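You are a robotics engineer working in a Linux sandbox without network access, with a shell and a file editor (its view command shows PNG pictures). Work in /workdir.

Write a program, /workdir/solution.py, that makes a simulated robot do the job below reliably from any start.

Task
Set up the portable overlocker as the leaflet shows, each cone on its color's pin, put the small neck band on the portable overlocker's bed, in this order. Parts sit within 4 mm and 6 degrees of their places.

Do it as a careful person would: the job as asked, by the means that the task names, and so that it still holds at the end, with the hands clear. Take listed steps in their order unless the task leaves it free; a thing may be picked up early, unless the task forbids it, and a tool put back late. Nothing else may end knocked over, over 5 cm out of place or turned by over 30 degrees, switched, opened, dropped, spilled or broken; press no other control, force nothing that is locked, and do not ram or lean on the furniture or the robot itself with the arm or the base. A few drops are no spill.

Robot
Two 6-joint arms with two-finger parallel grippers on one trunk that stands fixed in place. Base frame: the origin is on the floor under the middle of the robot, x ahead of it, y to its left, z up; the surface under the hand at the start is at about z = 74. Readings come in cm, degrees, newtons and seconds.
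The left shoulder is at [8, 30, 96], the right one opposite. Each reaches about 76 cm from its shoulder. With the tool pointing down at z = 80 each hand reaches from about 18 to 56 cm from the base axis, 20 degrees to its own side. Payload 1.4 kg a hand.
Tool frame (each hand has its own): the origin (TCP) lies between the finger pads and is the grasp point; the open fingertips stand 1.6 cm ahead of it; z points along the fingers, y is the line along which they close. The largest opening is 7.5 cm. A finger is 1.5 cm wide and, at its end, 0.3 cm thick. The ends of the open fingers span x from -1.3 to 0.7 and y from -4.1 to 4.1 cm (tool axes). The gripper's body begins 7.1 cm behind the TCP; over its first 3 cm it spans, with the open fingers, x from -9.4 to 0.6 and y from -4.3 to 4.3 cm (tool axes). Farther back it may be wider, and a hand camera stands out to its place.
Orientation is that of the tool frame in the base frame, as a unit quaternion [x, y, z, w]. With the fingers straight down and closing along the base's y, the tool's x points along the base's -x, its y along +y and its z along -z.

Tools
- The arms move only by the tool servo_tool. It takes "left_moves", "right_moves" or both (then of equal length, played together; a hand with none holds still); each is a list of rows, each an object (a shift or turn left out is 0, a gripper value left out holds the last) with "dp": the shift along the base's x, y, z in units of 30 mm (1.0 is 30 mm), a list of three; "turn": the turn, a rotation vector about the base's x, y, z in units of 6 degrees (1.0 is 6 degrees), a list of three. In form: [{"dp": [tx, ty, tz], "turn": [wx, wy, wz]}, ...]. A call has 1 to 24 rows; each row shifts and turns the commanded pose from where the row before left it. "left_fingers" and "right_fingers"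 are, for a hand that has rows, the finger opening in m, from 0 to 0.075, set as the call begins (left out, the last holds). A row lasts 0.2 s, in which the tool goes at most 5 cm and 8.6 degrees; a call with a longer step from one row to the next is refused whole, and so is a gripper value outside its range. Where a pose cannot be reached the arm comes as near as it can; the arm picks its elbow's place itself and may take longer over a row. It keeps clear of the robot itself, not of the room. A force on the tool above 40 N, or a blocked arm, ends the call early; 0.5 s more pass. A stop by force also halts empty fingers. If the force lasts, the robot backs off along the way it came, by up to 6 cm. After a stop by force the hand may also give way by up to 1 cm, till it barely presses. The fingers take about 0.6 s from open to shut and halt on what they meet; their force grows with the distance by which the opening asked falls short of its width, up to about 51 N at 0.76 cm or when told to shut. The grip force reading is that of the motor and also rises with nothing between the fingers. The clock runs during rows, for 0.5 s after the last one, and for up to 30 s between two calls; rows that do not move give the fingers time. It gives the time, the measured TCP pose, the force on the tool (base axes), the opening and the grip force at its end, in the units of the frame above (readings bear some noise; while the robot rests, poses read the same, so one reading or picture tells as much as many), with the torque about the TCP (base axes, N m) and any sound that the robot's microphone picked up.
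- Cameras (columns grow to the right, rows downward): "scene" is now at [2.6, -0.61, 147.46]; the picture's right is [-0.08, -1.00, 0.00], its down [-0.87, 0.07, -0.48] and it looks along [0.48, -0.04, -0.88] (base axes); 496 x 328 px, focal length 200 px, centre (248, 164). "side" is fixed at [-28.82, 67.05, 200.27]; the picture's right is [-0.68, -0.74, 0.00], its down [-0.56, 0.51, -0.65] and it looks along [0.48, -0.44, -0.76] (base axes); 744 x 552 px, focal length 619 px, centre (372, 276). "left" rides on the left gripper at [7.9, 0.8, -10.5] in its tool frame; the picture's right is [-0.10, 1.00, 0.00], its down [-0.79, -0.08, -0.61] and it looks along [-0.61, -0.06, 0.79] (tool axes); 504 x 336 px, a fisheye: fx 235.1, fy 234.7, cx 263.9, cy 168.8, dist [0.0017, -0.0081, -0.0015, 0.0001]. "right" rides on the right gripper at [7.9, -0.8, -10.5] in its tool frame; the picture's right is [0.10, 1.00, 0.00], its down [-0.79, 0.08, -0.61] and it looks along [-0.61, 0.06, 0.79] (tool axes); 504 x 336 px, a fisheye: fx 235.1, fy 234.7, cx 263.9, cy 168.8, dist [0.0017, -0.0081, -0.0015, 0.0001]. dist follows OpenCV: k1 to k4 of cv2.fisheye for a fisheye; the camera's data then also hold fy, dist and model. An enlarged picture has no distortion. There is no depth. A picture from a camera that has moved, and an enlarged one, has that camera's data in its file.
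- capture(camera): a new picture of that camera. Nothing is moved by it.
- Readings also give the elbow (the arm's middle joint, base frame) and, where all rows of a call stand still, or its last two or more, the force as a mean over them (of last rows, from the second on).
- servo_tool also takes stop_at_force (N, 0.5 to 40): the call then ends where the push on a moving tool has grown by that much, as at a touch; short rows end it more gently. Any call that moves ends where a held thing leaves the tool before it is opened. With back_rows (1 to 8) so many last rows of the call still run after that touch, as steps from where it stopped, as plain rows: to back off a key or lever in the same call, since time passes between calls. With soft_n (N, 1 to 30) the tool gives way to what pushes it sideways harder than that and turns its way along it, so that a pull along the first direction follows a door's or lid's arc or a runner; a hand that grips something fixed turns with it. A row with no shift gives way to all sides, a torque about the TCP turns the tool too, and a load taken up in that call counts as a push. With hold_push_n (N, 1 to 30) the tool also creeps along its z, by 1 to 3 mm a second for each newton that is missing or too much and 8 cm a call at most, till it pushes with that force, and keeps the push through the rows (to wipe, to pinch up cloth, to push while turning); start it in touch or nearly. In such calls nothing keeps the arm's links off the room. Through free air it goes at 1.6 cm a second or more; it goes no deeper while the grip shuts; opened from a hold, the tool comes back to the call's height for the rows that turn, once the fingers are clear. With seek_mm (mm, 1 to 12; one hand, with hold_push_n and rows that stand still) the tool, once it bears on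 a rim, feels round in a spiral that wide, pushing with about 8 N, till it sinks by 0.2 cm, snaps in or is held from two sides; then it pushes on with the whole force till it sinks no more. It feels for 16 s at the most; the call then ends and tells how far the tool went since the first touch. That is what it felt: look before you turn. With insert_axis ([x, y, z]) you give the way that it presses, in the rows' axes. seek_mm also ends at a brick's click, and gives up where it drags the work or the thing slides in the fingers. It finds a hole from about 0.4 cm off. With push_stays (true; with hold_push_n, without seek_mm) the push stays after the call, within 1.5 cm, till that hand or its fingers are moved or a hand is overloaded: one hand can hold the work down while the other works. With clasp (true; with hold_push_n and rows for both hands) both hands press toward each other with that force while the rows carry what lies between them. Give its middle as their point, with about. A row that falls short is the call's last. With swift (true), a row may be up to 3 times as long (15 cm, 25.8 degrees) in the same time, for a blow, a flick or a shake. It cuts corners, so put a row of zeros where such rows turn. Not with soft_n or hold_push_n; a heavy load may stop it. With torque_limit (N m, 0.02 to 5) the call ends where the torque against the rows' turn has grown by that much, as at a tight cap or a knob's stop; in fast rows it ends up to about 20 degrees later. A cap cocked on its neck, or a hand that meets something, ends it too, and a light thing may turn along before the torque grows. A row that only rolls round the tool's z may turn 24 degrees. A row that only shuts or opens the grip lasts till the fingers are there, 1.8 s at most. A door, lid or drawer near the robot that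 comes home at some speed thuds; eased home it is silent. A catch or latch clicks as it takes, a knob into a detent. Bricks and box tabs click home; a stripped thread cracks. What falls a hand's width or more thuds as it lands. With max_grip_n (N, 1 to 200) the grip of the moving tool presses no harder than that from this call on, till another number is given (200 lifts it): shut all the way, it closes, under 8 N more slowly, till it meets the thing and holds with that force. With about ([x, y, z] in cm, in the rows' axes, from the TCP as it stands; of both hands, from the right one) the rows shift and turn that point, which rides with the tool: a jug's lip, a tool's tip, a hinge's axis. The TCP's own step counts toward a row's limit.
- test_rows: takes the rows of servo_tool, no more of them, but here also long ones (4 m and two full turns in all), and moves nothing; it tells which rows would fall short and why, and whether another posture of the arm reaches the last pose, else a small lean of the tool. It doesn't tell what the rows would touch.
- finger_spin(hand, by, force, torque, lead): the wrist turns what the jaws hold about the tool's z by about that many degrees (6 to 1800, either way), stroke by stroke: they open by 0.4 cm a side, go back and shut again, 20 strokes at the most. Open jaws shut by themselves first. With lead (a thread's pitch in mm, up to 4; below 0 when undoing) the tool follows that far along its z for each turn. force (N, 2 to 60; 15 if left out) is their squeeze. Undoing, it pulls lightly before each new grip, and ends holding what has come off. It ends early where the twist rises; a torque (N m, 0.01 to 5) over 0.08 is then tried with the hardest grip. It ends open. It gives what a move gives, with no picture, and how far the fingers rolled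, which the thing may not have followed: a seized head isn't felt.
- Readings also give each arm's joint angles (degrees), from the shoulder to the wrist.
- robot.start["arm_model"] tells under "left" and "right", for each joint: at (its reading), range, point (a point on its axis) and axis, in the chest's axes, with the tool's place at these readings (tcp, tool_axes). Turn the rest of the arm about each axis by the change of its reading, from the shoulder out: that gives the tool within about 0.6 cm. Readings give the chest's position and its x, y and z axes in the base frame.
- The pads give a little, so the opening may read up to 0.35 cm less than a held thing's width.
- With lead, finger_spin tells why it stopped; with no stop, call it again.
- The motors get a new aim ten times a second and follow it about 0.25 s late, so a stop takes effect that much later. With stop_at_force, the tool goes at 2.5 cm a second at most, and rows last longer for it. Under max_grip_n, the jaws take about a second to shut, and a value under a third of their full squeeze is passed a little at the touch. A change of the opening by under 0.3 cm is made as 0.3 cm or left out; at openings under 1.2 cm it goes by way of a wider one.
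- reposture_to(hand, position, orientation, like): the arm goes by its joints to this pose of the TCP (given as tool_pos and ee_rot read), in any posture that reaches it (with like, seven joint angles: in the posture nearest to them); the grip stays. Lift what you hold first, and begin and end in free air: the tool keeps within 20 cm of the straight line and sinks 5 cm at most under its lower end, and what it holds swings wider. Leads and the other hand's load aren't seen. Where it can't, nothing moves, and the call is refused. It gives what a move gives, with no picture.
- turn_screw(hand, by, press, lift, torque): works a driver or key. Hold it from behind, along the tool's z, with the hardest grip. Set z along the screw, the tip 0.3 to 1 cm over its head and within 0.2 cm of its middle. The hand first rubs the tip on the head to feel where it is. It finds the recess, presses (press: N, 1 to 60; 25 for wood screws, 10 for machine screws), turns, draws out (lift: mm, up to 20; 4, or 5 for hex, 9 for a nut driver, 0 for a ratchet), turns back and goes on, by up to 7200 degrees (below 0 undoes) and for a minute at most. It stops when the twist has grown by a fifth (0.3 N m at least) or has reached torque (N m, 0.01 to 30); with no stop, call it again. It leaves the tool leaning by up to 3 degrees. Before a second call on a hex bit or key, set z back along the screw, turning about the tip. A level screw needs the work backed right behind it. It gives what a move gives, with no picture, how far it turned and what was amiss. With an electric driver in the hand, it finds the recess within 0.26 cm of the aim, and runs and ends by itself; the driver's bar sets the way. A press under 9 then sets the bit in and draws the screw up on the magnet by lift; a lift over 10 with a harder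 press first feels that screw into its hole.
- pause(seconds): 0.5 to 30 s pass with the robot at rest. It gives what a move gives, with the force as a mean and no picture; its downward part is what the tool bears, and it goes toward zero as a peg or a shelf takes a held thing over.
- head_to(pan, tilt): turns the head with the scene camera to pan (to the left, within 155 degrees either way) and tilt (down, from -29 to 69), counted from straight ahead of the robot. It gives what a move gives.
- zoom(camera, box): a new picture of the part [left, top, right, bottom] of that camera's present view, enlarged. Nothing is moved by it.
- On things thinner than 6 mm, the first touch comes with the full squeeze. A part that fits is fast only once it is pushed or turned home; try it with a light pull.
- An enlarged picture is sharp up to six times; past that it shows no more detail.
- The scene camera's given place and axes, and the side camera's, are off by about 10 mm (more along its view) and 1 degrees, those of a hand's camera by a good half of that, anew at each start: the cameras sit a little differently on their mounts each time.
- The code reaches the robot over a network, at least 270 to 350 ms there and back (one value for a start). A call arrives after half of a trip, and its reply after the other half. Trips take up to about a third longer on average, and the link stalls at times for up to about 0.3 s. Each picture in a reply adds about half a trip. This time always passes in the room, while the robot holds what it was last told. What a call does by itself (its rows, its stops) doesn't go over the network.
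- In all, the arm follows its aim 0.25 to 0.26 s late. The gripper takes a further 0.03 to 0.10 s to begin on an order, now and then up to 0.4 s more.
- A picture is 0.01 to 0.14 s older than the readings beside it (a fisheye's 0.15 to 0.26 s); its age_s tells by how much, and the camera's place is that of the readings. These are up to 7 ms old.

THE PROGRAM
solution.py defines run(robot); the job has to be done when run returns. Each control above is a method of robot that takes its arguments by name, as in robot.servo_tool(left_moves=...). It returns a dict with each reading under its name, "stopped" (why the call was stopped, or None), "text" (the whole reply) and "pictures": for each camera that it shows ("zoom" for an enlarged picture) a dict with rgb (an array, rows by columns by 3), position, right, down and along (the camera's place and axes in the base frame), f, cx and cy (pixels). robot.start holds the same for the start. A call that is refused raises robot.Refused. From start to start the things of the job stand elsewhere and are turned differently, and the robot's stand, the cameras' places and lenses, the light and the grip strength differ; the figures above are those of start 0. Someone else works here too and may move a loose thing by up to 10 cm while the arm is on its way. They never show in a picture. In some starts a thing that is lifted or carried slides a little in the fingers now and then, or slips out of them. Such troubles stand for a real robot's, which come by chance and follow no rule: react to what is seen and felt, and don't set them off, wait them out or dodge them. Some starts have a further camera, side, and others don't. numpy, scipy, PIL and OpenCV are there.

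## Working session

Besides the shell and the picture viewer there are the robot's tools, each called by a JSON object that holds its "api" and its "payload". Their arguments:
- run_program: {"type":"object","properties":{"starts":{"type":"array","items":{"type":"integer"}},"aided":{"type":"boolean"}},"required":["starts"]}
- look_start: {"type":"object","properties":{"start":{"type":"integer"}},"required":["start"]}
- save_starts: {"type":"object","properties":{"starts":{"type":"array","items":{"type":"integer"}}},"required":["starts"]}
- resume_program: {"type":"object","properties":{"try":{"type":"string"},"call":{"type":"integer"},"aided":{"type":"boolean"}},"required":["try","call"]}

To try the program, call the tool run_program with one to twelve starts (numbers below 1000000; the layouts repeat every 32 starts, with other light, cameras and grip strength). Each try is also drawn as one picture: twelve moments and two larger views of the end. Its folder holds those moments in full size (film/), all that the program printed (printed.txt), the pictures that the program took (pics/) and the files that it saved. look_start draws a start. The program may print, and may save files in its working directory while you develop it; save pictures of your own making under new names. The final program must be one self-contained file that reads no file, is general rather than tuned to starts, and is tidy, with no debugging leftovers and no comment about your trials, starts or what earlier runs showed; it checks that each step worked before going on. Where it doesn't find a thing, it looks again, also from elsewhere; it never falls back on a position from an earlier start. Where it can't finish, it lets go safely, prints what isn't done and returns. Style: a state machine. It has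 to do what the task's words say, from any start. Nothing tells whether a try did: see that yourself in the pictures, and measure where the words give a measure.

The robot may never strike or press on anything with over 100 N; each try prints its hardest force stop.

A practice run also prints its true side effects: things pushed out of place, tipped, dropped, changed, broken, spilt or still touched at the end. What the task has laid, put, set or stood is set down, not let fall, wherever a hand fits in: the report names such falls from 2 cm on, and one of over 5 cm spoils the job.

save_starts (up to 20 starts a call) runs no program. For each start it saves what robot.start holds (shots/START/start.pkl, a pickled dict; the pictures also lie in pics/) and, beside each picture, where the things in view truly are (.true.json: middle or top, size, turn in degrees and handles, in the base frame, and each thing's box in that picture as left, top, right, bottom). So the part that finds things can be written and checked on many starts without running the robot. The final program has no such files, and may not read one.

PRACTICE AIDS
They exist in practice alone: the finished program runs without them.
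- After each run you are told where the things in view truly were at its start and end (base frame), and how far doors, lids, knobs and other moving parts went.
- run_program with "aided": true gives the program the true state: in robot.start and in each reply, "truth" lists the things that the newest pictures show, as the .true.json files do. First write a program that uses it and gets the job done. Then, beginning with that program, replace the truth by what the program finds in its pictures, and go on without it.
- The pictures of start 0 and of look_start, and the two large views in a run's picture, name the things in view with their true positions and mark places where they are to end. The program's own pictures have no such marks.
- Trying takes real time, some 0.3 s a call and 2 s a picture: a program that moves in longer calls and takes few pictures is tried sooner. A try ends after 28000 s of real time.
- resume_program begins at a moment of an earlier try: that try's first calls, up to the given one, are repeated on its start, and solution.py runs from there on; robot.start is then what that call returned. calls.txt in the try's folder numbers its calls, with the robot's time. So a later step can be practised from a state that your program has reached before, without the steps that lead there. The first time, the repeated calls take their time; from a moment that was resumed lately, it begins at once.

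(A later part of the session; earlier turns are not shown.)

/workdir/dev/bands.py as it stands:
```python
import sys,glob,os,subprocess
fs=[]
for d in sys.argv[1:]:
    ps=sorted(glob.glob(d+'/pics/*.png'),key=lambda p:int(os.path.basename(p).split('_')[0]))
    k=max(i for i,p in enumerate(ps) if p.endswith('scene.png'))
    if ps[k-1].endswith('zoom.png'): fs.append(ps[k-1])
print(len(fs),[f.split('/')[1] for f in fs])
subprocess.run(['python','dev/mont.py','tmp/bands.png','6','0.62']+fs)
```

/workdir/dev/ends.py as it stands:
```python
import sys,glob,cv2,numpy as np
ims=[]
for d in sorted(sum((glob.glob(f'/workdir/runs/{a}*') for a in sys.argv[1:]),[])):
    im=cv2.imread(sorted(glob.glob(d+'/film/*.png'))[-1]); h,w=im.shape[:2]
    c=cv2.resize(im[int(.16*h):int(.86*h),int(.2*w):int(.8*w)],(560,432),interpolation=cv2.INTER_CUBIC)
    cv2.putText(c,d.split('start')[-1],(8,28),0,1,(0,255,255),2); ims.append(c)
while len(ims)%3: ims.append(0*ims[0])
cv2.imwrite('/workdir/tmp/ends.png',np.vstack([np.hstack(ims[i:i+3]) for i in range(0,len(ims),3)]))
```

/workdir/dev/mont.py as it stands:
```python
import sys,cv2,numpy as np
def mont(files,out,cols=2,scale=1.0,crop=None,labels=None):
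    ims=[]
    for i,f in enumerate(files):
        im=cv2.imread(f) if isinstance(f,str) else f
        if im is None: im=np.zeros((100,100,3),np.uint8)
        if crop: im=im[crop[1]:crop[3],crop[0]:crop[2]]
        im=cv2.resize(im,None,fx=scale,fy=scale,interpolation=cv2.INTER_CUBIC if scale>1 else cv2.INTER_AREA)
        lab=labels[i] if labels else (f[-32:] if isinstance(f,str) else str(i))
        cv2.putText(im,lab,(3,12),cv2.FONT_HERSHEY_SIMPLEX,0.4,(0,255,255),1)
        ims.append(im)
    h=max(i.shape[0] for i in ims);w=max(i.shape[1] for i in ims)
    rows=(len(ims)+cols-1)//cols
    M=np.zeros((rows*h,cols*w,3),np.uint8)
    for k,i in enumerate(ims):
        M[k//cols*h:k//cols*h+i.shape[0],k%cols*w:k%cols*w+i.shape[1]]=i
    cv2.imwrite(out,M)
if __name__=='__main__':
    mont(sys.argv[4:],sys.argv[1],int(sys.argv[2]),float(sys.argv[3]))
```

{"api": "run_program", "payload": {"starts": [245,246,247,248,249,250]}}

```text
start 245: the program ran to its end; ended at 1082 s after 676 calls; force stops 0; side effects: none; picture: runs/091_start245/film.png
truly, at the start (base frame, cm): cone holder middle [32.5, 27.8, 76.5], turned 90.0 degrees; thread cone middle [57.8, 28.8, 80.4], turned 53.0 degrees; cone holder middle [32.5, 19.2, 76.5], turned 90.0 degrees; thread cone middle [47.5, 28.0, 80.4], turned 90.0 degrees; cone holder middle [37.5, 36.0, 75.7], turned -122.0 degrees; thread cone middle [64.9, 19.2, 79.6], turned 60.0 degrees; cone holder middle [39.5, 19.2, 76.5], turned 90.0 degrees; thread cone middle [47.5, 19.0, 80.4], turned 90.0 degrees; thread tree middle [55.1, -45.7, 89.0], turned -3.0 degrees; bed extension middle [59.8, -31.2, 78.4], turned 94.0 degrees; trim catcher middle [55.5, -39.0, 76.8], turned -3.0 degrees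; small neck band middle [36.5, -34.3, 74.2], its own corners [[33.0, -42.2, 74.1], [39.6, -42.3, 74.1], [39.9, -42.2, 74.2], [33.3, -42.2, 74.3]], 55% lying open; portable overlocker's bed top [36.7, -8.3, 83.5], turned 0.0 degrees; cone board middle [45.0, 23.5, 75.1], turned -90.0 degrees; fittings board middle [55.5, -38.0, 76.0], turned -93.0 degrees; grey cardigan middle [59.5, 45.9, 76.8], its own corners (two of the hem, then the upper outer ends) [[60.3, 53.3, 74.3], [66.5, 38.0, 74.3], [59.4, 40.4, 74.5], [53.8, 46.1, 74.2]], the middle of its top edge [65.3, 48.6, 74.2], 16% lying open
truly, at the end (base frame, cm): cone holder middle [35.6, 8.7, 79.2], turned 70.0 degrees; thread cone middle [35.6, 8.7, 83.5], turned 14.0 degrees; cone holder middle [42.6, 8.7, 79.2], turned 90.0 degrees; thread cone middle [42.7, 8.6, 83.5], turned 66.0 degrees; cone holder middle [53.0, 8.7, 79.2], turned -152.0 degrees; thread cone middle [53.1, 8.6, 83.5], turned 41.0 degrees; cone holder middle [60.0, 8.7, 79.2], turned 86.0 degrees; thread cone middle [60.2, 8.6, 83.5], turned 90.0 degrees; thread tree middle [47.7, 8.7, 91.7], turned 0.0 degrees; bed extension middle [34.7, -8.3, 79.8], turned -180.0 degrees; trim catcher middle [57.4, -21.2, 77.2], turned 0.0 degrees; small neck band middle [37.1, -8.7, 84.2], its own corners [[34.3, -1.1, 83.6], [30.5, -6.5, 83.6], [32.5, -1.9, 83.6], [38.5, 0.0, 83.6]], 56% lying open; portable overlocker's bed top [36.7, -8.3, 83.5], turned 0.0 degrees
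all done

start 246: the program ran to its end; ended at 1131 s after 610 calls; force stops 0; side effects: none; picture: runs/091_start246/film.png
truly, at the start (base frame, cm): cone holder middle [22.5, 57.8, 76.5], turned 90.0 degrees; thread cone middle [46.5, 49.0, 80.4], turned 90.0 degrees; cone holder middle [22.5, 49.2, 76.5], turned 90.0 degrees; thread cone middle [37.9, 60.7, 80.4], turned -158.0 degrees; cone holder middle [25.3, 66.8, 75.7], turned 100.0 degrees; thread cone middle [49.2, 57.5, 80.4], turned -125.0 degrees; cone holder middle [29.5, 49.2, 76.5], turned 90.0 degrees; thread cone middle [37.5, 49.0, 80.4], turned 90.0 degrees; thread tree middle [45.4, -16.9, 89.0], turned -1.0 degrees; bed extension middle [45.8, -1.9, 78.4], turned -91.0 degrees; trim catcher middle [45.6, -10.1, 76.8], turned -1.0 degrees; small neck band middle [26.5, -4.3, 74.2], its own corners [[23.0, -12.2, 74.1], [29.6, -12.3, 74.1], [29.9, -12.2, 74.2], [23.3, -12.2, 74.3]], 55% lying open; portable overlocker's bed top [26.7, 21.7, 83.5], turned 0.0 degrees; orange shorts middle [47.5, -29.5, 78.2], its own corners (two of the hem, then the upper outer ends) [[42.7, -26.7, 74.1], [46.1, -35.1, 74.1], [51.3, -31.9, 74.4], [51.2, -27.0, 74.1]], the middle of its top edge [54.9, -27.5, 74.2], 19% lying open; cone board middle [35.0, 53.5, 75.1], turned -90.0 degrees; fittings board middle [45.6, -9.1, 76.0], turned -91.0 degrees
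truly, at the end (base frame, cm): cone holder middle [25.6, 38.7, 79.2], turned 51.0 degrees; thread cone middle [25.7, 38.7, 83.5], turned 81.0 degrees; cone holder middle [32.6, 38.7, 79.2], turned 47.0 degrees; thread cone middle [32.6, 38.7, 83.5], turned 167.0 degrees; cone holder middle [43.0, 38.7, 79.2], turned 49.0 degrees; thread cone middle [43.0, 38.7, 83.5], turned -144.0 degrees; thread cone middle [50.1, 38.7, 83.5], turned 71.0 degrees; thread tree middle [37.7, 38.7, 91.7], turned -177.0 degrees; bed extension middle [24.6, 21.8, 79.8], turned -1.0 degrees; trim catcher middle [47.4, 8.8, 77.2], turned 0.0 degrees; small neck band middle [27.0, 20.7, 84.0], its own corners [[22.8, 13.3, 83.6], [29.3, 12.7, 83.6], [30.1, 12.8, 83.6], [23.5, 12.9, 83.7]], 55% lying open; portable overlocker's bed top [26.7, 21.7, 83.5], turned 0.0 degrees
setback: no free way for the right arm
all done

start 247: the program ran to its end; ended at 996 s after 570 calls; force stops 0; side effects: none; picture: runs/091_start247/film.png
truly, at the start (base frame, cm): cone holder middle [32.5, 27.8, 76.5], turned 90.0 degrees; thread cone middle [59.3, 18.4, 80.4], turned 103.0 degrees; cone holder middle [32.5, 19.2, 76.5], turned 90.0 degrees; thread cone middle [47.5, 28.0, 80.4], turned 90.0 degrees; cone holder middle [39.6, 32.2, 76.3], turned -43.0 degrees; thread cone middle [56.5, 28.0, 80.4], turned 90.0 degrees; cone holder middle [39.5, 19.2, 76.5], turned 90.0 degrees; thread cone middle [49.2, 18.5, 80.4], turned 13.0 degrees; thread tree middle [55.9, -45.6, 89.0], turned -2.0 degrees; bed extension middle [56.5, -30.6, 78.4], turned -92.0 degrees; trim catcher middle [56.2, -38.8, 76.8], turned -2.0 degrees; small neck band middle [36.5, -34.3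, 74.2], its own corners [[33.0, -42.2, 74.1], [39.6, -42.3, 74.1], [39.9, -42.2, 74.2], [33.3, -42.2, 74.3]], 55% lying open; portable overlocker's bed top [36.7, -8.3, 83.5], turned 0.0 degrees; cone board middle [45.0, 23.5, 75.1], turned -90.0 degrees; grey cardigan middle [59.5, 45.9, 76.8], its own corners (two of the hem, then the upper outer ends) [[60.3, 53.3, 74.3], [66.5, 38.0, 74.3], [59.4, 40.4, 74.5], [53.8, 46.1, 74.2]], the middle of its top edge [65.3, 48.6, 74.2], 16% lying open; orange shorts middle [57.5, -59.5, 78.2], its own corners (two of the hem, then the upper outer ends) [[52.7, -56.7, 74.1], [56.1, -65.1, 74.1], [61.3, -61.9, 74.4], [61.2, -57.0, 74.1]], the middle of its top edge [64.9, -57.5, 74.2], 19% lying open
truly, at the end (base frame, cm): cone holder middle [35.5, 8.7, 79.2], turned 69.0 degrees; thread cone middle [35.7, 8.7, 83.5], turned 82.0 degrees; cone holder middle [42.5, 8.7, 79.2], turned 89.0 degrees; thread cone middle [42.5, 8.6, 83.5], turned 65.0 degrees; cone holder middle [59.9, 8.7, 79.2], turned -119.0 degrees; thread cone middle [53.1, 8.6, 83.5], turned 70.0 degrees; cone holder middle [53.0, 8.7, 79.2], turned 90.0 degrees; thread cone middle [60.0, 8.6, 83.5], turned 12.0 degrees; thread tree middle [48.0, 8.7, 91.7], turned 0.0 degrees; bed extension middle [34.7, -8.3, 79.8], turned 0.0 degrees; trim catcher middle [57.4, -21.2, 77.2], turned 0.0 degrees; small neck band middle [36.7, -8.8, 84.5], its own corners [[42.1, -3.1, 83.6], [36.0, -0.8, 83.6], [31.8, -2.2, 83.9], [37.4, -0.6, 85.1]], 54% lying open; portable overlocker's bed top [36.7, -8.3, 83.5], turned 0.0 degrees
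setback: the trim catcher is not where it was
setback: the left arm did not arrive (stopped in row 5 (left hand): the held thing left the tool; the commanded pose is now the measured one)
all done

start 248: the program ran to its end; ended at 1278 s after 785 calls; force stops 0; side effects: none; picture: runs/091_start248/film.png
truly, at the start (base frame, cm): cone holder middle [27.5, 32.8, 76.5], turned 90.0 degrees; thread cone middle [51.5, 24.0, 80.4], turned 90.0 degrees; cone holder middle [27.5, 24.2, 76.5], turned 90.0 degrees; thread cone middle [42.6, 32.9, 80.4], turned 90.0 degrees; cone holder middle [34.5, 32.8, 76.5], turned 90.0 degrees; thread cone middle [55.1, 34.7, 80.4], turned -145.0 degrees; cone holder middle [34.5, 24.2, 76.5], turned 90.0 degrees; thread cone middle [42.5, 24.0, 80.4], turned 90.0 degrees; thread tree middle [51.6, -39.5, 89.0], turned 4.0 degrees; bed extension middle [50.5, -24.6, 78.4], turned -86.0 degrees; trim catcher middle [56.8, -31.8, 76.8], turned -161.0 degrees; small neck band middle [31.5, -29.3, 74.2], its own corners [[28.0, -37.2, 74.1], [34.6, -37.3, 74.1], [34.9, -37.2, 74.2], [28.3, -37.2, 74.3]], 55% lying open; portable overlocker's bed top [31.7, -3.3, 83.5], turned 0.0 degrees; cone board middle [40.0, 28.5, 75.1], turned -90.0 degrees; fittings board middle [51.0, -31.8, 76.0], turned -86.0 degrees; grey cardigan middle [54.5, 50.9, 76.8], its own corners (two of the hem, then the upper outer ends) [[55.3, 58.3, 74.3], [61.5, 43.0, 74.3], [54.4, 45.4, 74.5], [48.8, 51.1, 74.2]], the middle of its top edge [60.3, 53.6, 74.2], 16% lying open
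truly, at the end (base frame, cm): cone holder middle [30.6, 13.7, 79.2], turned 61.0 degrees; thread cone middle [30.6, 13.5, 83.5], turned 60.0 degrees; cone holder middle [37.6, 13.7, 79.2], turned 111.0 degrees; thread cone middle [37.7, 13.5, 83.5], turned 49.0 degrees; cone holder middle [48.0, 13.7, 79.2], turned 59.0 degrees; thread cone middle [48.1, 13.5, 83.5], turned -165.0 degrees; cone holder middle [54.9, 13.7, 79.2], turned 76.0 degrees; thread cone middle [55.2, 13.7, 83.5], turned 78.0 degrees; thread tree middle [42.6, 13.7, 91.7], turned 0.0 degrees; bed extension middle [29.6, -3.2, 79.8], turned 0.0 degrees; trim catcher middle [52.4, -16.2, 77.2], turned -180.0 degrees; small neck band middle [31.9, -3.7, 84.0], its own corners [[34.0, 4.3, 83.6], [27.5, 3.5, 83.6], [28.8, 3.7, 83.8], [35.4, 4.1, 83.6]], 56% lying open; portable overlocker's bed top [31.7, -3.3, 83.5], turned 0.0 degrees
all done

start 249: the program ran to its end; ended at 1094 s after 591 calls; force stops 0; side effects: none; picture: runs/091_start249/film.png
truly, at the start (base frame, cm): cone holder middle [32.5, 27.8, 76.5], turned 90.0 degrees; thread cone middle [69.5, 19.0, 76.3], turned 89.0 degrees; cone holder middle [32.5, 19.2, 76.5], turned 90.0 degrees; thread cone middle [47.5, 28.0, 80.4], turned 90.0 degrees; cone holder middle [42.7, 36.8, 75.7], turned -168.0 degrees; thread cone middle [59.4, 29.0, 80.4], turned 63.0 degrees; cone holder middle [39.5, 19.2, 76.5], turned 90.0 degrees; thread cone middle [47.5, 19.0, 80.4], turned 90.0 degrees; thread tree middle [55.2, -45.0, 89.0], turned -4.0 degrees; bed extension middle [56.2, -30.0, 78.4], turned -94.0 degrees; trim catcher middle [55.6, -38.2, 76.8], turned -4.0 degrees; small neck band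 middle [36.5, -34.3, 74.2], its own corners [[33.0, -42.2, 74.1], [39.6, -42.3, 74.1], [39.9, -42.2, 74.2], [33.3, -42.2, 74.3]], 55% lying open; portable overlocker's bed top [36.7, -8.3, 83.5], turned 0.0 degrees; cone board middle [45.0, 23.5, 75.1], turned -90.0 degrees; grey cardigan middle [59.5, 45.9, 76.8], its own corners (two of the hem, then the upper outer ends) [[60.3, 53.3, 74.3], [66.5, 38.0, 74.3], [59.4, 40.4, 74.5], [53.8, 46.1, 74.2]], the middle of its top edge [65.3, 48.6, 74.2], 16% lying open; orange shorts middle [57.5, -59.5, 78.2], its own corners (two of the hem, then the upper outer ends) [[52.7, -56.7, 74.1], [56.1, -65.1, 74.1], [61.3, -61.9, 74.4], [61.2, -57.0, 74.1]], the middle of its top edge [64.9, -57.5, 74.2], 19% lying open
truly, at the end (base frame, cm): cone holder middle [35.5, 8.7, 79.2], turned 74.0 degrees; thread cone middle [35.3, 8.7, 83.5], turned 72.0 degrees; cone holder middle [42.5, 8.7, 79.2], turned 90.0 degrees; thread cone middle [42.7, 8.5, 83.5], turned 61.0 degrees; cone holder middle [59.9, 8.7, 79.2], turned 162.0 degrees; thread cone middle [53.1, 8.6, 83.5], turned 53.0 degrees; cone holder middle [53.0, 8.7, 79.2], turned 76.0 degrees; thread cone middle [60.1, 8.6, 83.5], turned 82.0 degrees; thread tree middle [47.8, 8.7, 91.7], turned 0.0 degrees; bed extension middle [34.6, -8.3, 79.8], turned 0.0 degrees; trim catcher middle [57.4, -21.2, 77.2], turned 0.0 degrees; small neck band middle [37.1, -8.2, 84.2], its own corners [[39.3, -0.4, 83.6], [32.7, -1.1, 83.6], [32.5, -1.4, 83.6], [38.8, -0.1, 83.7]], 51% lying open; portable overlocker's bed top [36.7, -8.3, 83.5], turned 0.0 degrees
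all done

start 250: the program ran to its end; ended at 1017 s after 590 calls; force stops 0; side effects: none; picture: runs/091_start250/film.png
truly, at the start (base frame, cm): cone holder middle [32.5, 27.8, 76.5], turned 90.0 degrees; thread cone middle [65.1, 18.0, 79.6], turned 112.0 degrees; cone holder middle [32.5, 19.2, 76.5], turned 90.0 degrees; thread cone middle [47.5, 28.0, 80.4], turned 90.0 degrees; cone holder middle [32.6, 36.5, 75.7], turned 68.0 degrees; thread cone middle [64.4, 29.6, 79.6], turned 78.0 degrees; cone holder middle [39.5, 19.2, 76.5], turned 90.0 degrees; thread cone middle [47.5, 19.0, 80.4], turned 90.0 degrees; thread tree middle [58.5, -47.5, 89.0], turned -4.0 degrees; bed extension middle [59.5, -32.6, 78.4], turned -94.0 degrees; trim catcher middle [58.9, -40.8, 76.8], turned -4.0 degrees; small neck band middle [36.5, -34.3, 74.2], its own corners [[33.0, -42.2, 74.1], [39.6, -42.3, 74.1], [39.9, -42.2, 74.2], [33.3, -42.2, 74.3]], 55% lying open; portable overlocker's bed top [36.7, -8.3, 83.5], turned 0.0 degrees; cone board middle [45.0, 23.5, 75.1], turned -90.0 degrees; fittings board middle [59.0, -39.8, 76.0], turned -94.0 degrees; grey cardigan middle [59.5, 45.9, 76.8], its own corners (two of the hem, then the upper outer ends) [[60.3, 53.3, 74.3], [66.5, 38.0, 74.3], [59.4, 40.4, 74.5], [53.8, 46.1, 74.2]], the middle of its top edge [65.3, 48.6, 74.2], 16% lying open
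truly, at the end (base frame, cm): cone holder middle [42.5, 8.6, 79.2], turned 71.0 degrees; thread cone middle [35.5, 8.8, 83.5], turned 91.0 degrees; cone holder middle [52.9, 8.7, 79.2], turned 89.0 degrees; thread cone middle [42.6, 8.7, 83.5], turned 54.0 degrees; cone holder middle [35.4, 8.7, 79.2], turned 28.0 degrees; thread cone middle [53.0, 8.6, 83.5], turned 52.0 degrees; cone holder middle [59.9, 8.7, 79.2], turned 86.0 degrees; thread cone middle [60.1, 8.5, 83.5], turned 82.0 degrees; thread tree middle [47.6, 8.6, 91.7], turned 0.0 degrees; bed extension middle [34.6, -8.3, 79.8], turned 0.0 degrees; trim catcher middle [57.4, -21.2, 77.2], turned 0.0 degrees; small neck band middle [35.4, -8.0, 84.9], its own corners [[38.4, -0.8, 83.6], [32.0, -1.9, 83.6], [32.6, -1.6, 83.7], [38.8, -0.9, 83.6]], 44% lying open; portable overlocker's bed top [36.7, -8.3, 83.5], turned 0.0 degrees
setback: the left arm did not arrive (stopped in row 5 (left hand): the held thing left the tool; the commanded pose is now the measured one)
all done
```

```bash
cd /workdir; python dev/bands.py runs/091_start*; python dev/ends.py 091; ls runs/091_start246/film
```

```text
6 ['091_start245', '091_start246', '091_start247', '091_start248', '091_start249', '091_start250']
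00_0s.png
01_56s.png
02_105s.png
03_179s.png
04_276s.png
05_397s.png
06_519s.png
07_645s.png
08_749s.png
09_879s.png
10_1043s.png
11_1131s.png
```

View /workdir/tmp/bands.png

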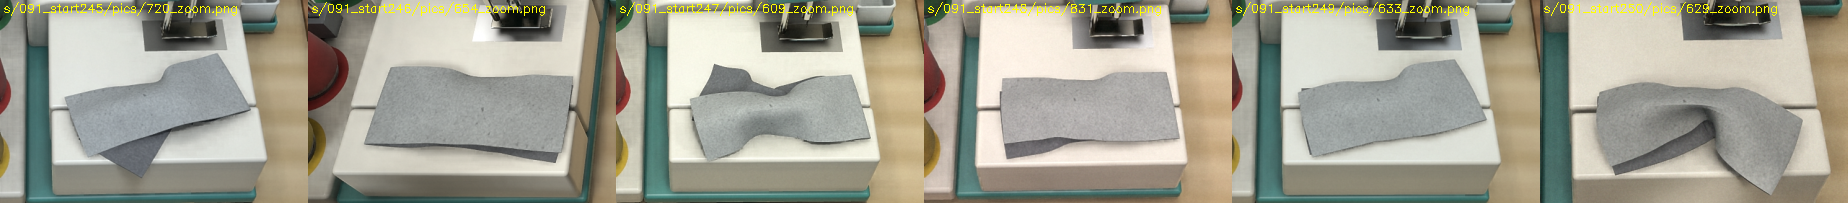

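View /workdir/tmp/ends.png

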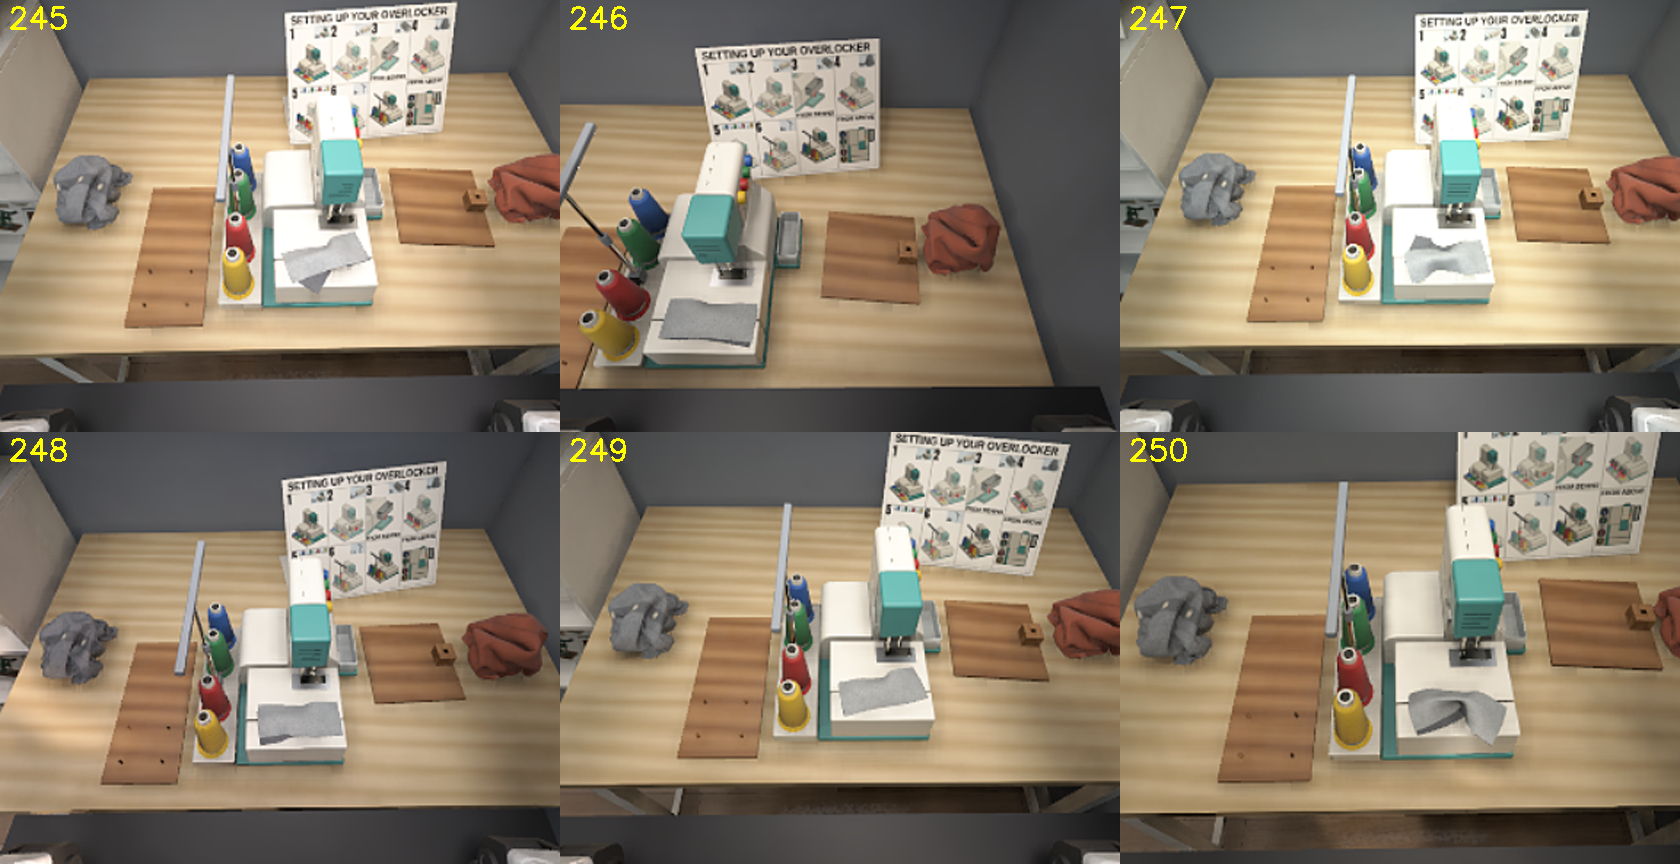

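```bash
cd /workdir && python dev/mont.py tmp/f246.png 3 0.8 runs/091_start246/film/05_397s.png runs/091_start246/film/06_519s.png runs/091_start246/film/07_645s.png
```

```text
(no output)
```

View /workdir/tmp/f246.png

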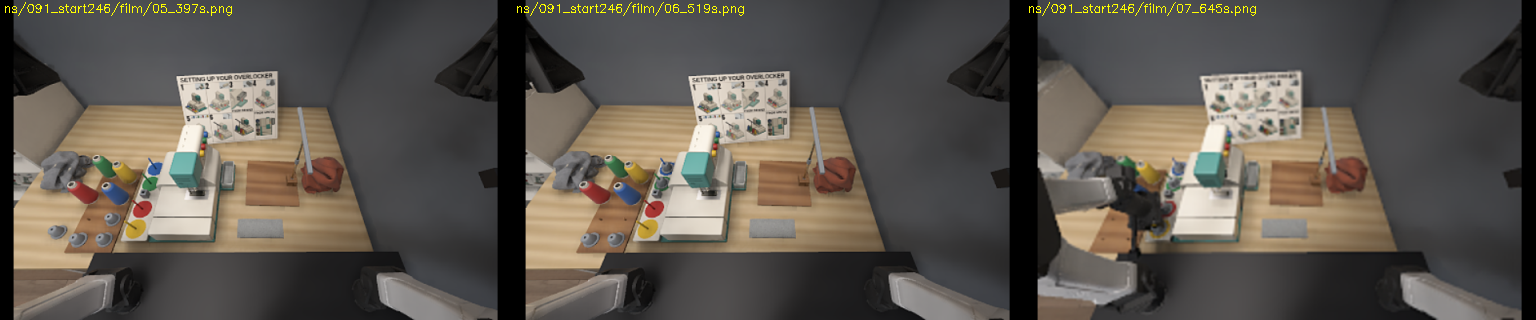

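{"api": "run_program", "payload": {"starts": [251,252,253,254,255,256]}}

```text
start 251: the program ran to its end; ended at 1053 s after 584 calls; force stops 0; side effects: none; picture: runs/092_start251/film.png
truly, at the start (base frame, cm): cone holder middle [32.5, 27.8, 76.5], turned 90.0 degrees; thread cone middle [55.3, 19.7, 80.4], turned -49.0 degrees; cone holder middle [32.5, 19.2, 76.5], turned 90.0 degrees; thread cone middle [48.6, 30.8, 80.4], turned -136.0 degrees; cone holder middle [36.5, 36.8, 75.7], turned 10.0 degrees; thread cone middle [66.1, 17.1, 79.6], turned 1.0 degrees; cone holder middle [39.5, 19.2, 76.5], turned 90.0 degrees; thread cone middle [47.5, 19.0, 80.4], turned 90.0 degrees; thread tree middle [59.2, -46.0, 89.0], turned 4.0 degrees; bed extension middle [58.2, -31.1, 78.4], turned -86.0 degrees; trim catcher middle [58.8, -39.3, 76.8], turned 4.0 degrees; small neck band middle [36.5, -34.3, 74.2], its own corners [[33.0, -42.2, 74.1], [39.6, -42.3, 74.1], [39.9, -42.2, 74.2], [33.3, -42.2, 74.3]], 55% lying open; portable overlocker's bed top [36.7, -8.3, 83.5], turned 0.0 degrees; cone board middle [45.0, 23.5, 75.1], turned -90.0 degrees; fittings board middle [58.7, -38.3, 76.0], turned -86.0 degrees; grey cardigan middle [59.5, 45.9, 76.8], its own corners (two of the hem, then the upper outer ends) [[60.3, 53.3, 74.3], [66.5, 38.0, 74.3], [59.4, 40.4, 74.5], [53.8, 46.1, 74.2]], the middle of its top edge [65.3, 48.6, 74.2], 16% lying open
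truly, at the end (base frame, cm): cone holder middle [35.6, 8.7, 79.2], turned 76.0 degrees; thread cone middle [35.5, 8.6, 83.5], turned -83.0 degrees; cone holder middle [42.6, 8.7, 79.2], turned 90.0 degrees; thread cone middle [42.6, 8.7, 83.5], turned -172.0 degrees; cone holder middle [53.0, 8.7, 79.2], turned -20.0 degrees; thread cone middle [53.1, 8.5, 83.5], turned 11.0 degrees; cone holder middle [60.0, 8.7, 79.2], turned 90.0 degrees; thread cone middle [60.1, 8.6, 83.5], turned 88.0 degrees; thread tree middle [47.7, 8.6, 91.7], turned 0.0 degrees; bed extension middle [34.6, -8.3, 79.8], turned 0.0 degrees; trim catcher middle [57.4, -21.2, 77.2], turned 0.0 degrees; small neck band middle [37.0, -8.2, 84.2], its own corners [[36.3, -0.1, 83.6], [30.6, -2.9, 82.9], [32.4, -1.7, 83.7], [38.8, 0.1, 83.6]], 57% lying open; portable overlocker's bed top [36.7, -8.3, 83.5], turned 0.0 degrees
all done

start 252: the program ran to its end; ended at 1068 s after 619 calls; force stops 0; side effects: none; picture: runs/092_start252/film.png
truly, at the start (base frame, cm): cone holder middle [22.6, 38.7, 76.5], turned 90.0 degrees; thread cone middle [60.8, 35.0, 76.3], turned 83.0 degrees; cone holder middle [22.5, 30.1, 76.5], turned 90.0 degrees; thread cone middle [37.6, 38.9, 80.4], turned 90.0 degrees; cone holder middle [28.9, 42.8, 76.4], turned -86.0 degrees; thread cone middle [47.7, 39.9, 80.4], turned -130.0 degrees; cone holder middle [29.5, 30.1, 76.5], turned 90.0 degrees; thread cone middle [37.5, 29.9, 80.4], turned 90.0 degrees; thread tree middle [49.0, -35.2, 89.0], turned 2.0 degrees; bed extension middle [48.6, -20.2, 78.4], turned -88.0 degrees; trim catcher middle [48.9, -28.4, 76.8], turned 2.0 degrees; small neck band middle [26.5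, -24.3, 74.2], its own corners [[23.0, -32.2, 74.1], [29.6, -32.3, 74.1], [29.9, -32.2, 74.2], [23.3, -32.2, 74.3]], 55% lying open; portable overlocker's bed top [26.7, 1.7, 83.5], turned 0.0 degrees; fittings board middle [48.8, -27.4, 76.0], turned -88.0 degrees; grey cardigan middle [49.5, 55.9, 76.8], its own corners (two of the hem, then the upper outer ends) [[50.3, 63.3, 74.3], [56.5, 48.0, 74.3], [49.4, 50.4, 74.5], [43.8, 56.1, 74.2]], the middle of its top edge [55.3, 58.6, 74.2], 16% lying open; orange shorts middle [47.5, -49.5, 78.2], its own corners (two of the hem, then the upper outer ends) [[42.7, -46.7, 74.1], [46.1, -55.1, 74.1], [51.3, -51.9, 74.4], [51.2, -47.0, 74.1]], the middle of its top edge [54.9, -47.5, 74.2], 19% lying open
truly, at the end (base frame, cm): cone holder middle [32.6, 18.7, 79.2], turned 78.0 degrees; thread cone middle [25.5, 18.6, 83.5], turned -16.0 degrees; cone holder middle [25.5, 18.7, 79.2], turned 109.0 degrees; thread cone middle [32.5, 18.6, 83.5], turned 49.0 degrees; cone holder middle [43.0, 18.7, 79.2], turned -151.0 degrees; thread cone middle [43.0, 18.6, 83.5], turned -161.0 degrees; cone holder middle [50.0, 18.7, 79.2], turned 119.0 degrees; thread cone middle [50.0, 18.6, 83.5], turned 80.0 degrees; thread tree middle [37.7, 18.7, 91.7], turned 0.0 degrees; bed extension middle [24.7, 1.6, 79.8], turned 0.0 degrees; trim catcher middle [47.4, -11.2, 77.2], turned -180.0 degrees; small neck band middle [25.8, 1.3, 83.9], its own corners [[21.9, -6.3, 83.6], [28.5, -6.9, 83.6], [28.4, -6.7, 83.8], [21.8, -6.3, 83.8]], 54% lying open; portable overlocker's bed top [26.7, 1.7, 83.5], turned 0.0 degrees
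all done

start 253: the program ran to its end; ended at 1050 s after 621 calls; force stops 0; side effects: none; picture: runs/092_start253/film.png
truly, at the start (base frame, cm): cone holder middle [32.5, 37.8, 76.5], turned 90.0 degrees; thread cone middle [56.5, 29.0, 80.4], turned 90.0 degrees; cone holder middle [32.5, 29.2, 76.5], turned 90.0 degrees; thread cone middle [47.5, 38.0, 80.4], turned 90.0 degrees; cone holder middle [36.2, 46.9, 75.7], turned -145.0 degrees; thread cone middle [66.3, 36.9, 79.6], turned -130.0 degrees; cone holder middle [39.5, 29.2, 76.5], turned 90.0 degrees; thread cone middle [47.5, 29.0, 80.4], turned 90.0 degrees; thread tree middle [56.4, -35.4, 89.0], turned -6.0 degrees; bed extension middle [57.9, -20.5, 78.4], turned -96.0 degrees; trim catcher middle [57.1, -28.6, 76.8], turned -6.0 degrees; small neck band middle [36.5, -24.3, 74.2], its own corners [[33.0, -32.2, 74.1], [39.6, -32.3, 74.1], [39.9, -32.2, 74.2], [33.3, -32.2, 74.3]], 55% lying open; portable overlocker's bed top [36.7, 1.7, 83.5], turned 0.0 degrees; fittings board middle [57.2, -27.7, 76.0], turned -96.0 degrees; orange shorts middle [57.5, -49.5, 78.2], its own corners (two of the hem, then the upper outer ends) [[52.7, -46.7, 74.1], [56.1, -55.1, 74.1], [61.3, -51.9, 74.4], [61.2, -47.0, 74.1]], the middle of its top edge [64.9, -47.5, 74.2], 19% lying open; cone board middle [45.0, 33.5, 75.1], turned -90.0 degrees
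truly, at the end (base frame, cm): cone holder middle [35.6, 18.7, 79.2], turned 51.0 degrees; thread cone middle [35.6, 18.6, 83.5], turned 71.0 degrees; cone holder middle [42.5, 18.7, 79.2], turned 70.0 degrees; thread cone middle [42.7, 18.7, 83.5], turned 57.0 degrees; cone holder middle [53.0, 18.7, 79.2], turned 174.0 degrees; thread cone middle [53.1, 18.6, 83.5], turned -155.0 degrees; cone holder middle [59.9, 18.7, 79.2], turned 80.0 degrees; thread cone middle [60.0, 18.6, 83.5], turned 75.0 degrees; thread tree middle [48.0, 18.7, 91.7], turned 0.0 degrees; bed extension middle [34.6, 1.7, 79.8], turned 0.0 degrees; trim catcher middle [57.4, -11.2, 77.2], turned 0.0 degrees; small neck band middle [36.1, 1.0, 84.0], its own corners [[31.7, -6.3, 83.6], [38.2, -7.2, 83.6], [39.2, -6.8, 83.7], [32.5, -6.6, 83.8]], 54% lying open; portable overlocker's bed top [36.7, 1.7, 83.5], turned 0.0 degrees
all done

start 254: the program ran to its end; ended at 991 s after 560 calls; force stops 0; side effects: none; picture: runs/092_start254/film.png
truly, at the start (base frame, cm): cone holder middle [27.5, 32.8, 76.5], turned 90.0 degrees; thread cone middle [51.1, 31.2, 80.4], turned -120.0 degrees; cone holder middle [27.5, 24.2, 76.5], turned 90.0 degrees; thread cone middle [42.5, 33.0, 80.4], turned 90.0 degrees; cone holder middle [34.1, 41.9, 75.7], turned -151.0 degrees; thread cone middle [60.0, 34.7, 79.6], turned -59.0 degrees; cone holder middle [34.5, 24.2, 76.5], turned 90.0 degrees; thread cone middle [42.5, 24.0, 80.4], turned 90.0 degrees; thread tree middle [51.5, -42.3, 89.0], turned 1.0 degrees; bed extension middle [51.2, -27.3, 78.4], turned -89.0 degrees; trim catcher middle [51.3, -35.5, 76.8], turned 1.0 degrees; small neck band middle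 [31.5, -29.3, 74.2], its own corners [[28.0, -37.2, 74.1], [34.6, -37.3, 74.1], [34.9, -37.2, 74.2], [28.3, -37.2, 74.3]], 55% lying open; portable overlocker's bed top [31.7, -3.3, 83.5], turned 0.0 degrees; cone board middle [40.0, 28.5, 75.1], turned -90.0 degrees; fittings board middle [51.3, -34.5, 76.0], turned -89.0 degrees; grey cardigan middle [54.5, 50.9, 76.8], its own corners (two of the hem, then the upper outer ends) [[55.3, 58.3, 74.3], [61.5, 43.0, 74.3], [54.4, 45.4, 74.5], [48.8, 51.1, 74.2]], the middle of its top edge [60.3, 53.6, 74.2], 16% lying open
truly, at the end (base frame, cm): cone holder middle [37.6, 13.7, 79.2], turned 59.0 degrees; thread cone middle [30.6, 13.6, 83.5], turned -155.0 degrees; cone holder middle [30.6, 13.7, 79.2], turned 80.0 degrees; thread cone middle [37.7, 13.6, 83.5], turned 49.0 degrees; cone holder middle [48.0, 13.7, 79.2], turned -178.0 degrees; thread cone middle [48.1, 13.7, 83.5], turned -80.0 degrees; cone holder middle [55.0, 13.7, 79.2], turned 80.0 degrees; thread cone middle [55.1, 13.5, 83.5], turned 81.0 degrees; thread tree middle [42.7, 13.7, 91.7], turned 1.0 degrees; bed extension middle [29.7, -3.4, 79.8], turned 0.0 degrees; trim catcher middle [52.4, -16.2, 77.2], turned 0.0 degrees; small neck band middle [31.2, -3.6, 83.9], its own corners [[29.4, -11.8, 83.6], [35.9, -10.3, 83.6], [34.8, -11.1, 83.7], [28.2, -11.7, 83.7]], 55% lying open; portable overlocker's bed top [31.7, -3.3, 83.5], turned 0.0 degrees
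all done

start 255: the program ran to its end; ended at 1093 s after 720 calls; force stops 0; side effects: none; picture: runs/092_start255/film.png
truly, at the start (base frame, cm): cone holder middle [32.6, 28.0, 76.5], turned 90.0 degrees; thread cone middle [60.1, 19.0, 80.4], turned -146.0 degrees; cone holder middle [32.6, 19.4, 76.5], turned 90.0 degrees; thread cone middle [49.2, 30.3, 80.4], turned 104.0 degrees; cone holder middle [39.6, 28.0, 76.5], turned 90.0 degrees; thread cone middle [56.6, 28.1, 80.4], turned 90.0 degrees; cone holder middle [39.6, 19.4, 76.5], turned 90.0 degrees; thread cone middle [47.6, 19.1, 80.4], turned 90.0 degrees; thread tree middle [56.4, -47.2, 89.0], turned -5.0 degrees; bed extension middle [58.7, -32.6, 78.4], turned -95.0 degrees; trim catcher middle [56.9, -40.5, 76.8], turned -5.0 degrees; small neck band middle [36.5, -34.3, 74.2], its own corners [[33.0, -42.2, 74.1], [39.6, -42.3, 74.1], [39.9, -42.2, 74.2], [33.3, -42.2, 74.3]], 55% lying open; portable overlocker's bed top [36.7, -8.3, 83.5], turned 0.0 degrees; cone board middle [45.1, 23.6, 75.1], turned -90.0 degrees; grey cardigan middle [59.5, 45.9, 76.8], its own corners (two of the hem, then the upper outer ends) [[60.3, 53.3, 74.3], [66.5, 38.0, 74.3], [59.4, 40.4, 74.5], [53.8, 46.1, 74.2]], the middle of its top edge [65.3, 48.6, 74.2], 16% lying open; orange shorts middle [57.5, -59.5, 78.2], its own corners (two of the hem, then the upper outer ends) [[52.7, -56.7, 74.1], [56.1, -65.1, 74.1], [61.3, -61.9, 74.4], [61.2, -57.0, 74.1]], the middle of its top edge [64.9, -57.5, 74.2], 19% lying open
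truly, at the end (base frame, cm): cone holder middle [35.5, 8.7, 79.2], turned 75.0 degrees; thread cone middle [35.7, 8.5, 83.5], turned -176.0 degrees; cone holder middle [42.6, 8.7, 79.2], turned 89.0 degrees; thread cone middle [42.5, 8.6, 83.5], turned 75.0 degrees; cone holder middle [53.0, 8.7, 79.2], turned 70.0 degrees; thread cone middle [53.1, 8.6, 83.5], turned 60.0 degrees; cone holder middle [60.0, 8.7, 79.2], turned 90.0 degrees; thread cone middle [60.1, 8.7, 83.5], turned 88.0 degrees; thread tree middle [47.7, 8.7, 91.7], turned 0.0 degrees; bed extension middle [34.7, -8.3, 79.8], turned 0.0 degrees; trim catcher middle [57.4, -21.2, 77.2], turned 0.0 degrees; small neck band middle [36.3, -7.7, 84.6], its own corners [[40.7, -0.8, 83.6], [34.1, 0.0, 83.6], [33.4, -0.5, 83.6], [40.0, -0.8, 83.9]], 47% lying open; portable overlocker's bed top [36.7, -8.3, 83.5], turned 0.0 degrees
all done

start 256: the program ran to its end; ended at 1022 s after 600 calls; force stops 0; side effects: none; picture: runs/092_start256/film.png
truly, at the start (base frame, cm): cone holder middle [27.5, 32.8, 76.5], turned 90.0 degrees; thread cone middle [51.5, 24.0, 80.4], turned 90.0 degrees; cone holder middle [27.5, 24.2, 76.5], turned 90.0 degrees; thread cone middle [42.5, 33.0, 80.4], turned 90.0 degrees; cone holder middle [25.2, 41.8, 75.7], turned 60.0 degrees; thread cone middle [56.0, 32.2, 80.4], turned -167.0 degrees; cone holder middle [34.5, 24.2, 76.5], turned 90.0 degrees; thread cone middle [42.5, 24.0, 80.4], turned 90.0 degrees; thread tree middle [52.1, -41.1, 89.0], turned 4.0 degrees; bed extension middle [51.0, -26.2, 78.4], turned -86.0 degrees; trim catcher middle [51.6, -34.4, 76.8], turned 4.0 degrees; small neck band middle [31.5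, -29.3, 74.2], its own corners [[28.0, -37.2, 74.1], [34.6, -37.3, 74.1], [34.9, -37.2, 74.2], [28.3, -37.2, 74.3]], 55% lying open; portable overlocker's bed top [31.7, -3.3, 83.5], turned 0.0 degrees; cone board middle [40.0, 28.5, 75.1], turned -90.0 degrees; fittings board middle [51.5, -33.4, 76.0], turned -86.0 degrees; grey cardigan middle [54.5, 50.9, 76.8], its own corners (two of the hem, then the upper outer ends) [[55.3, 58.3, 74.3], [61.5, 43.0, 74.3], [54.4, 45.4, 74.5], [48.8, 51.1, 74.2]], the middle of its top edge [60.3, 53.6, 74.2], 16% lying open
truly, at the end (base frame, cm): cone holder middle [48.0, 13.7, 79.2], turned 70.0 degrees; thread cone middle [30.5, 13.6, 83.5], turned 65.0 degrees; cone holder middle [37.5, 13.6, 79.2], turned 85.0 degrees; thread cone middle [37.6, 13.7, 83.5], turned 65.0 degrees; cone holder middle [30.6, 13.7, 79.2], turned -11.0 degrees; thread cone middle [47.9, 13.7, 83.5], turned 172.0 degrees; cone holder middle [55.0, 13.7, 79.2], turned 80.0 degrees; thread cone middle [55.2, 13.6, 83.5], turned 76.0 degrees; thread tree middle [42.7, 13.6, 91.7], turned 0.0 degrees; bed extension middle [29.6, -3.3, 79.8], turned 0.0 degrees; trim catcher middle [52.4, -16.2, 77.2], turned 0.0 degrees; small neck band middle [31.2, -4.5, 84.0], its own corners [[27.4, -12.0, 83.6], [34.0, -12.5, 83.6], [33.6, -12.4, 83.8], [27.0, -11.9, 83.8]], 54% lying open; portable overlocker's bed top [31.7, -3.3, 83.5], turned 0.0 degrees
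all done
```

```bash
cd /workdir; md5sum solution.py tmp/solution_091.py runs/092_start256/solution.py runs/091_start245/solution.py; grep -c -i -E "open\(|pickle|truth|imwrite|imread|DBG" solution.py; cat runs/091_start*/printed.txt runs/092_start*/printed.txt | cut -c1-110 | sort | uniq -c; python dev/ends.py 092; python dev/bands.py runs/092_start*
```

```text
ca5f9c9c80cb8d491f457b6072681e6f  solution.py
ca5f9c9c80cb8d491f457b6072681e6f  tmp/solution_091.py
ca5f9c9c80cb8d491f457b6072681e6f  runs/092_start256/solution.py
ca5f9c9c80cb8d491f457b6072681e6f  runs/091_start245/solution.py
0
     12 all done
      1 setback: no free way for the right arm
      2 setback: the left arm did not arrive (stopped in row 5 (left hand): the held thing left the tool; the commande
      1 setback: the trim catcher is not where it was
6 ['092_start251', '092_start252', '092_start253', '092_start254', '092_start255', '092_start256']
```

View /workdir/tmp/ends.png

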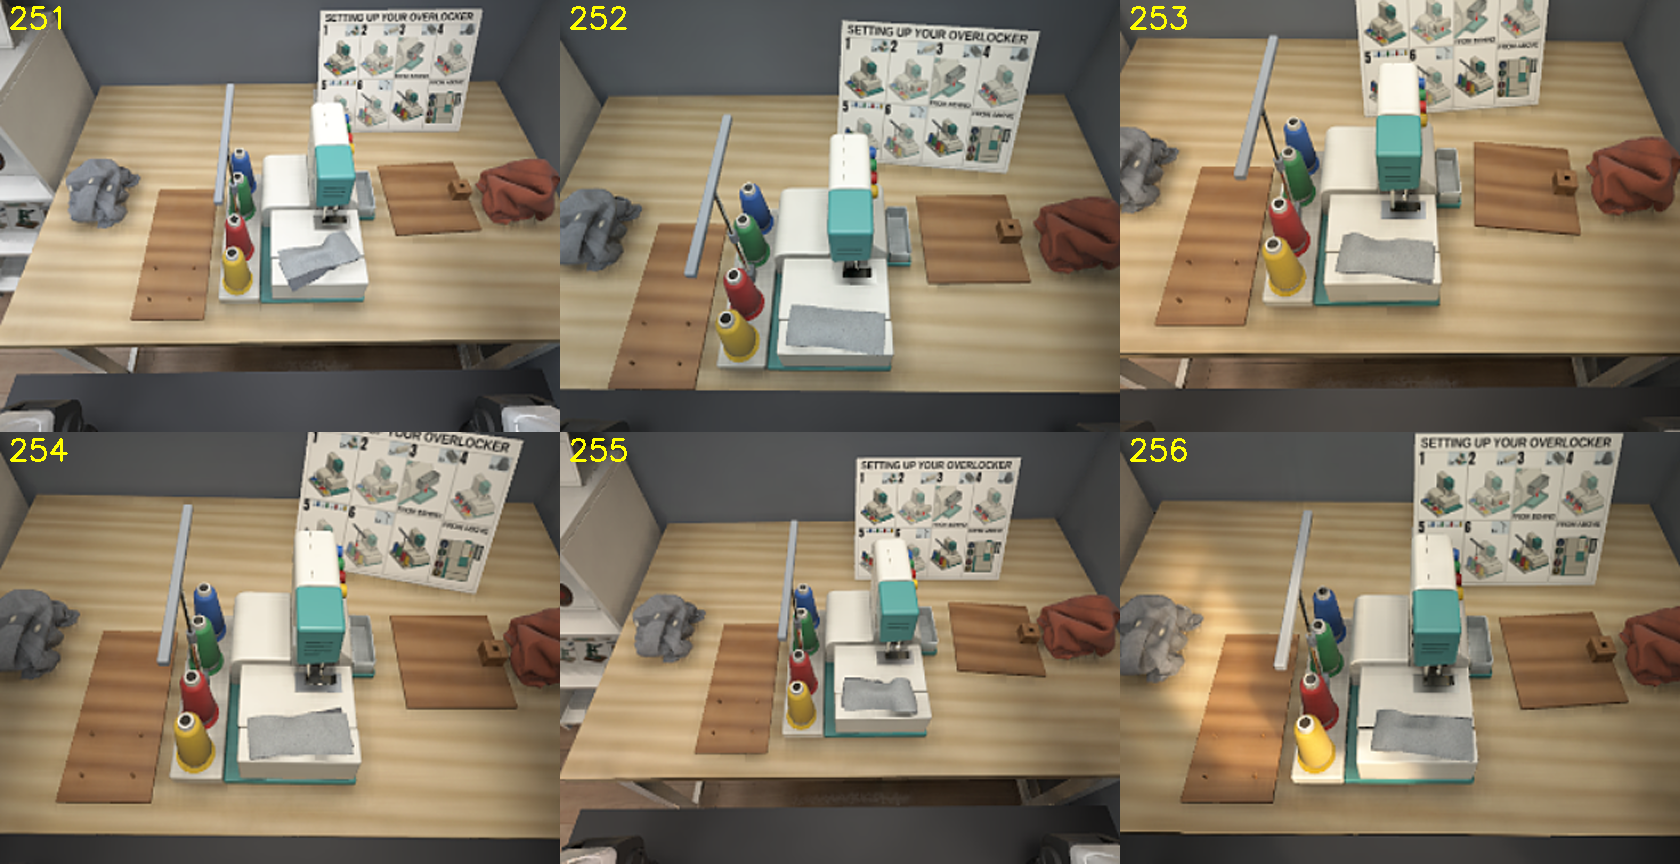

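View /workdir/tmp/bands.png

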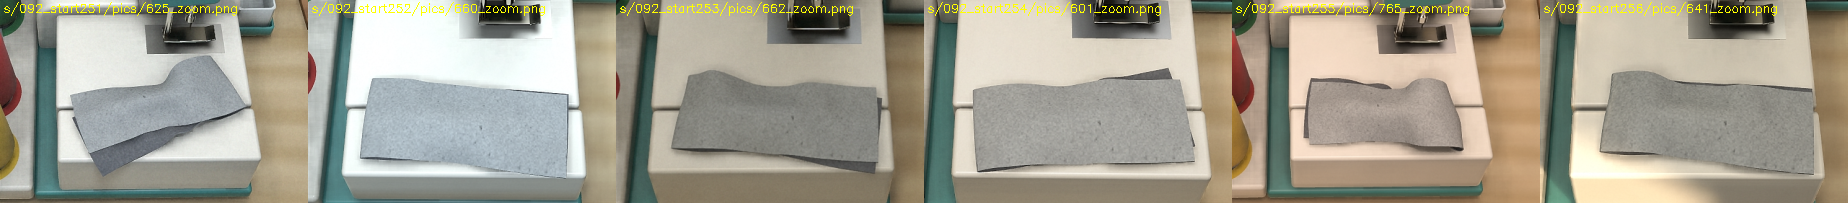

